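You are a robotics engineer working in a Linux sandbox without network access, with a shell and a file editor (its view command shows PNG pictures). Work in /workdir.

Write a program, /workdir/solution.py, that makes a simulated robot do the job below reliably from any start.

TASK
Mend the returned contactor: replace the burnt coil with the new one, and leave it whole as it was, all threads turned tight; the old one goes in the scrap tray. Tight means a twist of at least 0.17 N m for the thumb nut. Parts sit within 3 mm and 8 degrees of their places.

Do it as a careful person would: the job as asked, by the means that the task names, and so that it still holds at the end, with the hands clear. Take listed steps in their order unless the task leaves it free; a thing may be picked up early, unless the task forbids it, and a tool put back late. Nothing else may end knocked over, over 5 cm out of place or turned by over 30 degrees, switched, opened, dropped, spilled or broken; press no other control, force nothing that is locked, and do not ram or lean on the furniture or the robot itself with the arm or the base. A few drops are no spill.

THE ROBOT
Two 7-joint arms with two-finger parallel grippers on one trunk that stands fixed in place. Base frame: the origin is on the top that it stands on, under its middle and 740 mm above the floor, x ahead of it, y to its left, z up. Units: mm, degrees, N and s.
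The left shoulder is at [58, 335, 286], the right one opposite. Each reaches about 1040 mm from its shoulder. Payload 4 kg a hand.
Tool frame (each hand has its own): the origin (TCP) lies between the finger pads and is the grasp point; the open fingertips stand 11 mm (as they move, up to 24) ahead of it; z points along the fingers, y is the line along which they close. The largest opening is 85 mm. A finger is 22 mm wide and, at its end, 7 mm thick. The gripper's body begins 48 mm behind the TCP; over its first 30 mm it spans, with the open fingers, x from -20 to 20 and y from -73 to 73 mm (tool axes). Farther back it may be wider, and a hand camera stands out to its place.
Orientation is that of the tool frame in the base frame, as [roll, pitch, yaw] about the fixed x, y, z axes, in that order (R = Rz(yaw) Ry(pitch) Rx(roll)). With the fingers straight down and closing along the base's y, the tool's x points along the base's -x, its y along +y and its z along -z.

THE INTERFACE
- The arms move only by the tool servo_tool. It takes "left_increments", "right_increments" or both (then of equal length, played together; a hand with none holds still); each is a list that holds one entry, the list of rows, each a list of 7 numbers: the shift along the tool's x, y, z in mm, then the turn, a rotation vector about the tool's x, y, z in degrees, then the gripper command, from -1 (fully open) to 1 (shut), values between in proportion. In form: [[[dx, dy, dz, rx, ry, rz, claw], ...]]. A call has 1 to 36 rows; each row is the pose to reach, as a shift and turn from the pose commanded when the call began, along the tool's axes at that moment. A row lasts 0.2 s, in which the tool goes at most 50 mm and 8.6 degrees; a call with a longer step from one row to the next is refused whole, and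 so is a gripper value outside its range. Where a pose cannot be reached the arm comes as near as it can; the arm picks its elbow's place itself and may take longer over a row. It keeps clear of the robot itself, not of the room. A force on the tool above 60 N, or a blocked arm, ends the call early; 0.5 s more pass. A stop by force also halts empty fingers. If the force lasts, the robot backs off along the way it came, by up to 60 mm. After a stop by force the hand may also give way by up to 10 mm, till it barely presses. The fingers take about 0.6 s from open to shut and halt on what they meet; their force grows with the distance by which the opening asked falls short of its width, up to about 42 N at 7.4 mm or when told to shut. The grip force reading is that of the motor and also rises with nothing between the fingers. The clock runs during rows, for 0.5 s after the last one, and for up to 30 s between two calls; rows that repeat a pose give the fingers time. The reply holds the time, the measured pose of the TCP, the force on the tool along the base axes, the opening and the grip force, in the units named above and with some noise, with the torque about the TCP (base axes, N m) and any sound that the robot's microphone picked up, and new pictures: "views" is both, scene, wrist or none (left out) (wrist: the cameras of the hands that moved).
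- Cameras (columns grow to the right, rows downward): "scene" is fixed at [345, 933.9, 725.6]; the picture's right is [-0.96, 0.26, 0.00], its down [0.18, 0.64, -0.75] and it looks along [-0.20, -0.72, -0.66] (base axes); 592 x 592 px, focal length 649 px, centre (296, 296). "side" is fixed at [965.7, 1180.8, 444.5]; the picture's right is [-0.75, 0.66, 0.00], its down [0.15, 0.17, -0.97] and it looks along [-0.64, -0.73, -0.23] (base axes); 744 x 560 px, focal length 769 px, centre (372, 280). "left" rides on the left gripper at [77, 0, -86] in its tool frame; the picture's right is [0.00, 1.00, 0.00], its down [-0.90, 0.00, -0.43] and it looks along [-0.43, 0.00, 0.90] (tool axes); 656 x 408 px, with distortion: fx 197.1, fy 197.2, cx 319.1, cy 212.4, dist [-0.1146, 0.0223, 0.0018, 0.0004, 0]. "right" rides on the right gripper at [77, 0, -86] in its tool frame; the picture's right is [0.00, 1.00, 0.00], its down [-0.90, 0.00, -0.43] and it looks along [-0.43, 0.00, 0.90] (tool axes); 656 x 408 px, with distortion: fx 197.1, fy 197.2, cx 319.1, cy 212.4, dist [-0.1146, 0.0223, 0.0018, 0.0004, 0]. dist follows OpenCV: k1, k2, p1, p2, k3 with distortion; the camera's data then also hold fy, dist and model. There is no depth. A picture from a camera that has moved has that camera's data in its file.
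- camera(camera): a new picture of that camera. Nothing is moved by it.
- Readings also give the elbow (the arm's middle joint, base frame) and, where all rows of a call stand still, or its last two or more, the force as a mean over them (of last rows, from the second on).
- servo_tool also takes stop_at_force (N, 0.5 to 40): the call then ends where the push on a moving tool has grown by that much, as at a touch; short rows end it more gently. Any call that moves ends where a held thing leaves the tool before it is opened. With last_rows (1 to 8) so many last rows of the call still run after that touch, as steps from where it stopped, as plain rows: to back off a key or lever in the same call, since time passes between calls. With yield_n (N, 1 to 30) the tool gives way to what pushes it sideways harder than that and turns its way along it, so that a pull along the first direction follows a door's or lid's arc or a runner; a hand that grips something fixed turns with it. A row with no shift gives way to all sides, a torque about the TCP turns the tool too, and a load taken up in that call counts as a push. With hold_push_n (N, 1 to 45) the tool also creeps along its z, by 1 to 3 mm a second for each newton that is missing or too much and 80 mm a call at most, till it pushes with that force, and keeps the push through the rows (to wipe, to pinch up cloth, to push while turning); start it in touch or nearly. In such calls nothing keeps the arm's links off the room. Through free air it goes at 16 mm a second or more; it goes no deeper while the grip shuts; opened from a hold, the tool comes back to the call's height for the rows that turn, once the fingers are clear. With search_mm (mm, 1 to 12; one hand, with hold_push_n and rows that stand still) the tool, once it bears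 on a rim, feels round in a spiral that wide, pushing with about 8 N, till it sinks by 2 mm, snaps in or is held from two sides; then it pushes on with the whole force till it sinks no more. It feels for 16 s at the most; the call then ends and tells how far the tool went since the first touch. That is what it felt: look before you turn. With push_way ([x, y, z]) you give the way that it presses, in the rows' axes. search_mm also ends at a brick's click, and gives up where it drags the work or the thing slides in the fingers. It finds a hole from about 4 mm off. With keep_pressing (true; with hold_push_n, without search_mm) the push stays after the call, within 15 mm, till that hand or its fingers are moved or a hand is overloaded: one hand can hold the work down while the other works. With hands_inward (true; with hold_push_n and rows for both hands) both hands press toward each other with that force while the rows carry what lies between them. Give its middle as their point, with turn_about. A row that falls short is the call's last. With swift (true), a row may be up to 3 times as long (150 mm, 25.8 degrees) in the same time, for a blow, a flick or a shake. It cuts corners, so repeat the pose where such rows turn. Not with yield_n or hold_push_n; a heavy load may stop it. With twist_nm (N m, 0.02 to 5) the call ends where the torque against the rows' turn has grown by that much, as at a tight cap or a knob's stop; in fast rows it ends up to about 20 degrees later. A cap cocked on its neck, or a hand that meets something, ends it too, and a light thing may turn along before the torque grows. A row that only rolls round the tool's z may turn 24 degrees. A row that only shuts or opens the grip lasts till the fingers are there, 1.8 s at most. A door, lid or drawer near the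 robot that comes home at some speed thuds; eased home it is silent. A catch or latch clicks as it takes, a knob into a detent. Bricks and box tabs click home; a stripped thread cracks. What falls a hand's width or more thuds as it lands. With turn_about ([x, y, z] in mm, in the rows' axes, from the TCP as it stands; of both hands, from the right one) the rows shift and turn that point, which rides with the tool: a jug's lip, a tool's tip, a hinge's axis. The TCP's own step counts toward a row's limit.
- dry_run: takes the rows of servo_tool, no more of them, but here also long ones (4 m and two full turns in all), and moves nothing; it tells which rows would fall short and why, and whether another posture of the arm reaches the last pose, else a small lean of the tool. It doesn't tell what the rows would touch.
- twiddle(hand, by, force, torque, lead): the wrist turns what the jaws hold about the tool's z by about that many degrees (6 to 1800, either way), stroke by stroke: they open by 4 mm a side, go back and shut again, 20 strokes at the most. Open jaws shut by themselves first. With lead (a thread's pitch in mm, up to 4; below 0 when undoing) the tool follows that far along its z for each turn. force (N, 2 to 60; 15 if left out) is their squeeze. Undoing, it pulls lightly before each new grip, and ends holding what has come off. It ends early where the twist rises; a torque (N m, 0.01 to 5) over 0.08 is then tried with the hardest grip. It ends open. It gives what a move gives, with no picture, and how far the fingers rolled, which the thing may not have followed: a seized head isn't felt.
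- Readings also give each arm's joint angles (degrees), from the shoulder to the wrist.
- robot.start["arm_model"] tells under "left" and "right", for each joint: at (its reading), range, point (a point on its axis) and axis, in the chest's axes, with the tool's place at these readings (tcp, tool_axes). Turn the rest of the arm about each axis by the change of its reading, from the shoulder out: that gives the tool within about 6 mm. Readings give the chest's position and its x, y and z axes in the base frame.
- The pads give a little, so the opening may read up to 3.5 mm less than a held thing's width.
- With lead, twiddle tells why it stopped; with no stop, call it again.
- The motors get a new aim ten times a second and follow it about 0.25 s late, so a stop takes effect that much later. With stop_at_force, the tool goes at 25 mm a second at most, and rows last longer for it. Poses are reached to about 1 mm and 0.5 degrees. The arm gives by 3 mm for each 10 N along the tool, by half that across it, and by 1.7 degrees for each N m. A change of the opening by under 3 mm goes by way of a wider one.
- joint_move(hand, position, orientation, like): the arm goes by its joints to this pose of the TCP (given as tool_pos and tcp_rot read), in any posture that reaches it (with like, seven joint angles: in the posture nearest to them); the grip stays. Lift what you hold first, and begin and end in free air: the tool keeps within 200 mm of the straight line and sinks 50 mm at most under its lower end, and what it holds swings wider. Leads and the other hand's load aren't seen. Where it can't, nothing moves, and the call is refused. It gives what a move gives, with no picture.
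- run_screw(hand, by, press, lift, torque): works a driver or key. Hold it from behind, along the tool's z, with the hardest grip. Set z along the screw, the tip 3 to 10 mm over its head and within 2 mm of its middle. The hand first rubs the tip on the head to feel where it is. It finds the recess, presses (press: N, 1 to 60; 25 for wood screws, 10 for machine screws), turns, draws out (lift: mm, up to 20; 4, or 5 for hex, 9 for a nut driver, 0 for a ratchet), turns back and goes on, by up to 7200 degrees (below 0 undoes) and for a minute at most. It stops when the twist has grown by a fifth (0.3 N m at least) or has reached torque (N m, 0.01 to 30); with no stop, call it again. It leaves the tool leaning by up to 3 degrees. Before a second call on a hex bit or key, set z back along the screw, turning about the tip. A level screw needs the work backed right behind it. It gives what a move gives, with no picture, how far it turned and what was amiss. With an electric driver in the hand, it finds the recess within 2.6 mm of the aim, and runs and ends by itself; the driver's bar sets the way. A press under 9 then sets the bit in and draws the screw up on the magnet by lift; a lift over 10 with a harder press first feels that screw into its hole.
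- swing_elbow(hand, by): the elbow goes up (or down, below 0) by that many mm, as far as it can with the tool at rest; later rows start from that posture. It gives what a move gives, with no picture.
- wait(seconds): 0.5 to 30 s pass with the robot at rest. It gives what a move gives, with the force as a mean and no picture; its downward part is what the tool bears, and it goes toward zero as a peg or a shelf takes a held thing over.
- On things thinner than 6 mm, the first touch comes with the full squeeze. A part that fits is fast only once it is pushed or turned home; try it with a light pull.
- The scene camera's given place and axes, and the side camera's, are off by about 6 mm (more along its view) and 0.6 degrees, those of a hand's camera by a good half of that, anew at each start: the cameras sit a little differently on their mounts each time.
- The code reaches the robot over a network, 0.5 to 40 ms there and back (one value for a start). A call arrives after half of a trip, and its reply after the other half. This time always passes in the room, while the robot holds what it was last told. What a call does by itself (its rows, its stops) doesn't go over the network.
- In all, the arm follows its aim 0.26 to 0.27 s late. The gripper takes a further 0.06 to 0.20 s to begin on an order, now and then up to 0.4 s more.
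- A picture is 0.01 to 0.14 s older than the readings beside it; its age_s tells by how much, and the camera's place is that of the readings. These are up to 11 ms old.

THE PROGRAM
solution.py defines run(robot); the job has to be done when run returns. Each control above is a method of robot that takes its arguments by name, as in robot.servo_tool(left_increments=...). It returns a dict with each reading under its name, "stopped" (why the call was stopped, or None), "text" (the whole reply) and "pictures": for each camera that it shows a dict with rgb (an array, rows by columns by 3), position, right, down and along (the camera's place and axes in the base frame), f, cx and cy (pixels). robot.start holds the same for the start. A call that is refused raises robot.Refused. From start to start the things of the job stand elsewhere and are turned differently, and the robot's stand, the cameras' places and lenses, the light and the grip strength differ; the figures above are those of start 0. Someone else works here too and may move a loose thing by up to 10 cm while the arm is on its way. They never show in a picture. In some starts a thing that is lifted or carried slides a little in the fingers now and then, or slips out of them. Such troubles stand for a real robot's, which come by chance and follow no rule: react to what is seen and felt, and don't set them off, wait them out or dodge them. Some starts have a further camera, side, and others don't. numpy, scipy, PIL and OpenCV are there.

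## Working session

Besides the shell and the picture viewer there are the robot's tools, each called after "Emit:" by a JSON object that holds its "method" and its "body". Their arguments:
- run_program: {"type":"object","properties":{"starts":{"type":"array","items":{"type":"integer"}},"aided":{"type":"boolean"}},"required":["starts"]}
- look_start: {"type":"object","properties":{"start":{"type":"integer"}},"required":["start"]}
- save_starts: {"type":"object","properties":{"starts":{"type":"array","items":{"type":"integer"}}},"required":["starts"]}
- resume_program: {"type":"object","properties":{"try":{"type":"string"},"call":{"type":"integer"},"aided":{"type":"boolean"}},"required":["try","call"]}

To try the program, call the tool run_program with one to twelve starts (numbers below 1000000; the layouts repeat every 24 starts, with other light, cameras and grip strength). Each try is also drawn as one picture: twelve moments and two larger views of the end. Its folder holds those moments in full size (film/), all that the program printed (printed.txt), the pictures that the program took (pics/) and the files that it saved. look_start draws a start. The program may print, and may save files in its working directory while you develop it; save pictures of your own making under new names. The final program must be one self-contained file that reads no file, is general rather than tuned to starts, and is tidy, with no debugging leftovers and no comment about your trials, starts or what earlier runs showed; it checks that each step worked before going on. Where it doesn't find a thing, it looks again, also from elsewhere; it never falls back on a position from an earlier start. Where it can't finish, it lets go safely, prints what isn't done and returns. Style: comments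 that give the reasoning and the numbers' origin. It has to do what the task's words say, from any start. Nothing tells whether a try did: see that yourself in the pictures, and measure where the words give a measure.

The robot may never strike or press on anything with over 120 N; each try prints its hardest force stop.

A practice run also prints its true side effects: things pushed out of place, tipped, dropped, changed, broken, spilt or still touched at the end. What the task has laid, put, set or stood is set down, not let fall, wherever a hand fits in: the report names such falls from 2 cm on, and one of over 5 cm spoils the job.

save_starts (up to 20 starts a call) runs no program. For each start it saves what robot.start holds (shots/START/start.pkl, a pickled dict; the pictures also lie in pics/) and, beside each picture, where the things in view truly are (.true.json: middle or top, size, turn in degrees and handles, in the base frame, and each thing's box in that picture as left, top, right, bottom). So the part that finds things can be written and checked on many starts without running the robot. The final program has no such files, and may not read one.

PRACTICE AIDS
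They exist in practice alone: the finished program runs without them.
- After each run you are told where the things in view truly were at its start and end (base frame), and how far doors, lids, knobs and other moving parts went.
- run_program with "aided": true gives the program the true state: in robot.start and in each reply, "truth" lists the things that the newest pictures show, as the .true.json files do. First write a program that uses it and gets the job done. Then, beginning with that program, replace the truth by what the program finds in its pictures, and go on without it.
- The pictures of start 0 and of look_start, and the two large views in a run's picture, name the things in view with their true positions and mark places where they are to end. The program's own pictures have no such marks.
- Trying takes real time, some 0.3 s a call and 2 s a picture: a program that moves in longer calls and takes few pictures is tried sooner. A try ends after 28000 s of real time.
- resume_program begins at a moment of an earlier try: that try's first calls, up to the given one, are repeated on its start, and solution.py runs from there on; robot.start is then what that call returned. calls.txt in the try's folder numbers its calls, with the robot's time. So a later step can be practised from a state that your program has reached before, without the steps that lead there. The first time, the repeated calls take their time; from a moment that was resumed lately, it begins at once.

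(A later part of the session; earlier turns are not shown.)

```bash
cd /workdir; cmp solution.py solution_050.py && cmp solution.py runs/050_start1223/solution.py && echo same; python3 - <<'EOF'
from PIL import Image, ImageDraw
import glob, json, numpy as np
tiles=[]
for s in range(1212,1224):
    f=sorted(glob.glob(f'runs/050_start{s}/pics/*_left.png')+glob.glob(f'runs/050_start{s}/pics/*_right.png'))[-1]
    im=Image.open(f).convert('RGB').crop((190,110,450,330)).resize((390,330),Image.BICUBIC)
    ImageDraw.Draw(im).text((4,4),str(s),fill=(255,255,0)); tiles.append(im)
M=Image.new('RGB',(390*4,330*3))
for i,t in enumerate(tiles): M.paste(t,(390*(i%4),330*(i//4)))
M.save('pics/ends_050.png')
EOF
grep -h -c "slipped" runs/050_start*/printed.txt | paste -sd' '; cat runs/050_start*/printed.txt | sort | uniq -c
```

```text
same
0 0 2 0 3 0 0 0 0 1 0 0
     12 The contactor is mended.
      1 Trying again: the armature is not where it was.
      1 Trying again: the head is not where it was.
      3 Trying again: the head slipped out of the fingers.
      1 Trying again: the left arm fell short of a pose.
      1 Trying again: the new coil is not where it was.
      3 Trying again: the new coil slipped out of the fingers.
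      1 Trying again: the place for the head is not clear.
      1 Trying again: the thumb nut is not where it was.
```

View /workdir/pics/ends_050.png

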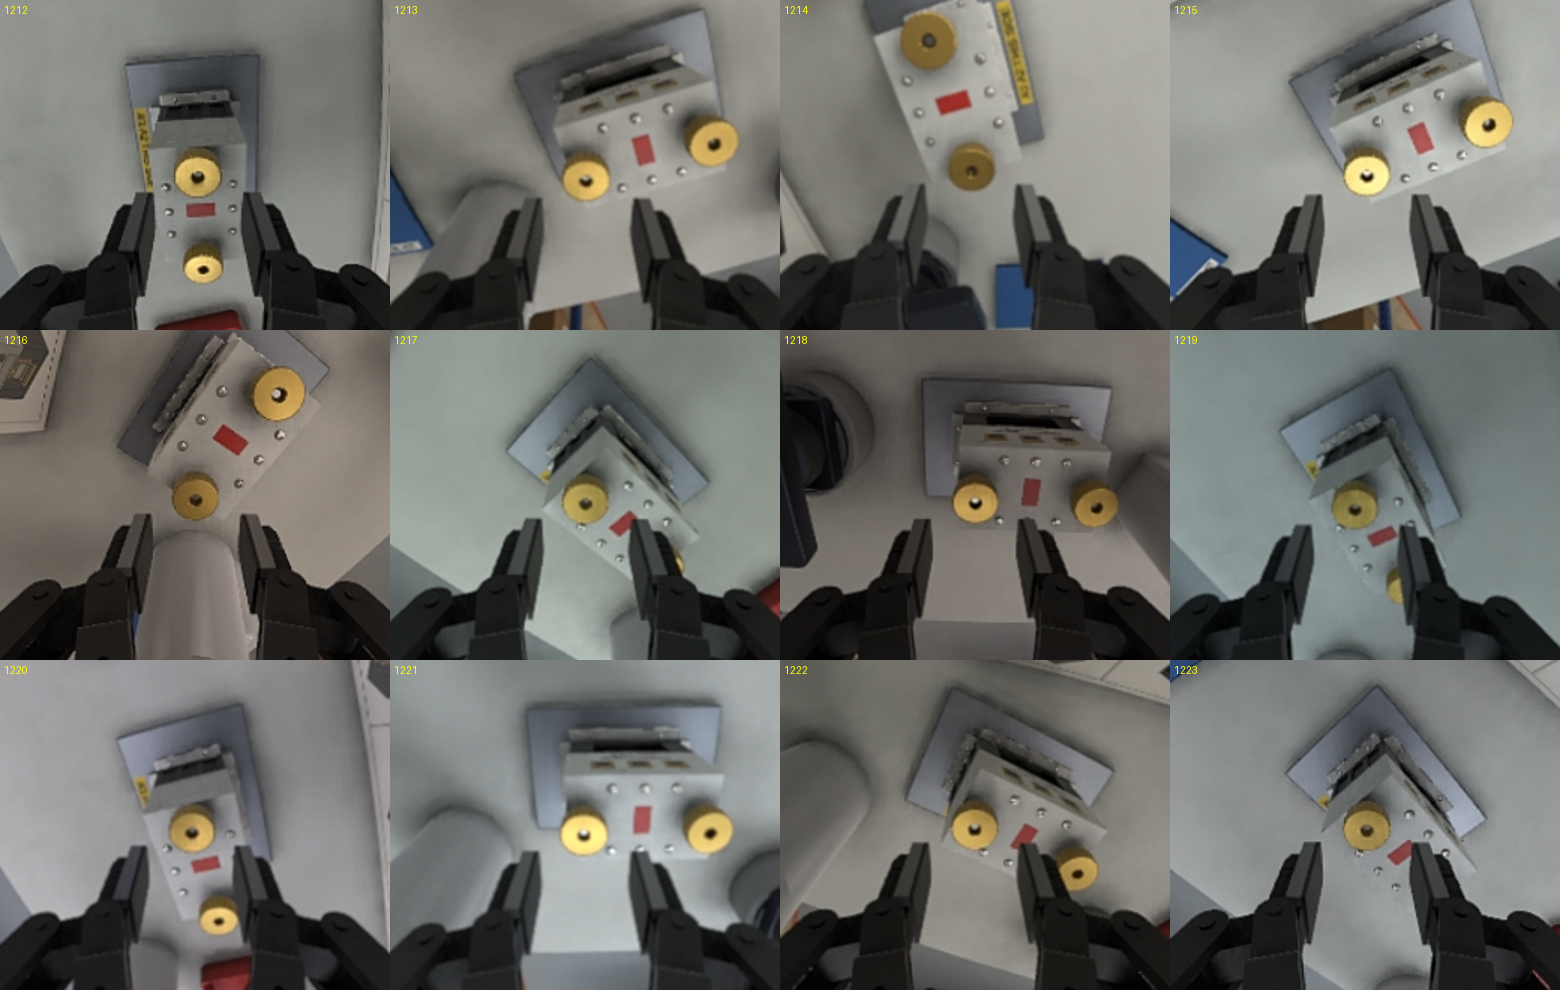

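View /workdir/runs/050_start1216/film.png

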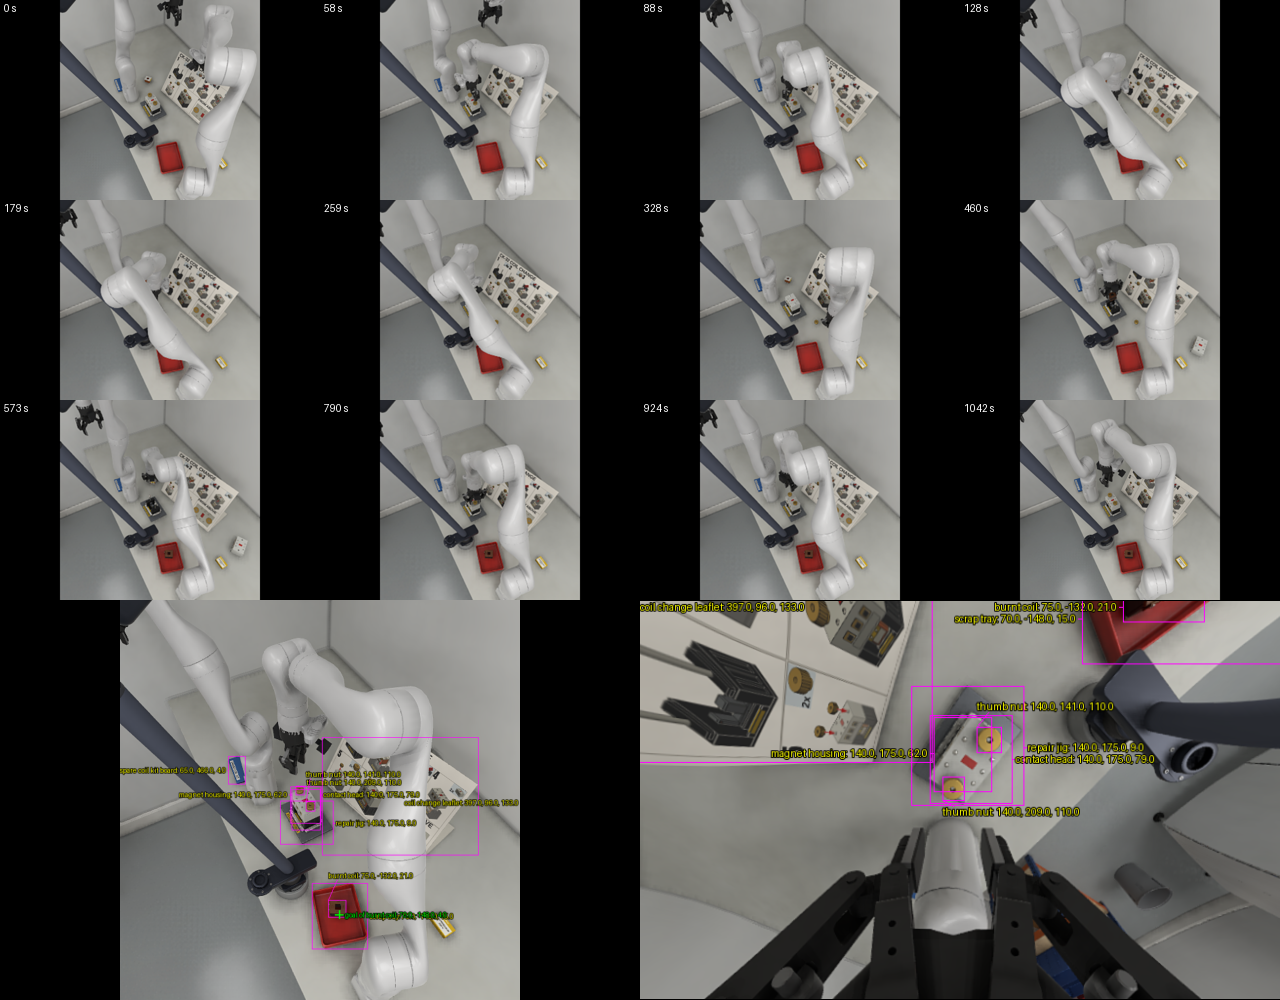

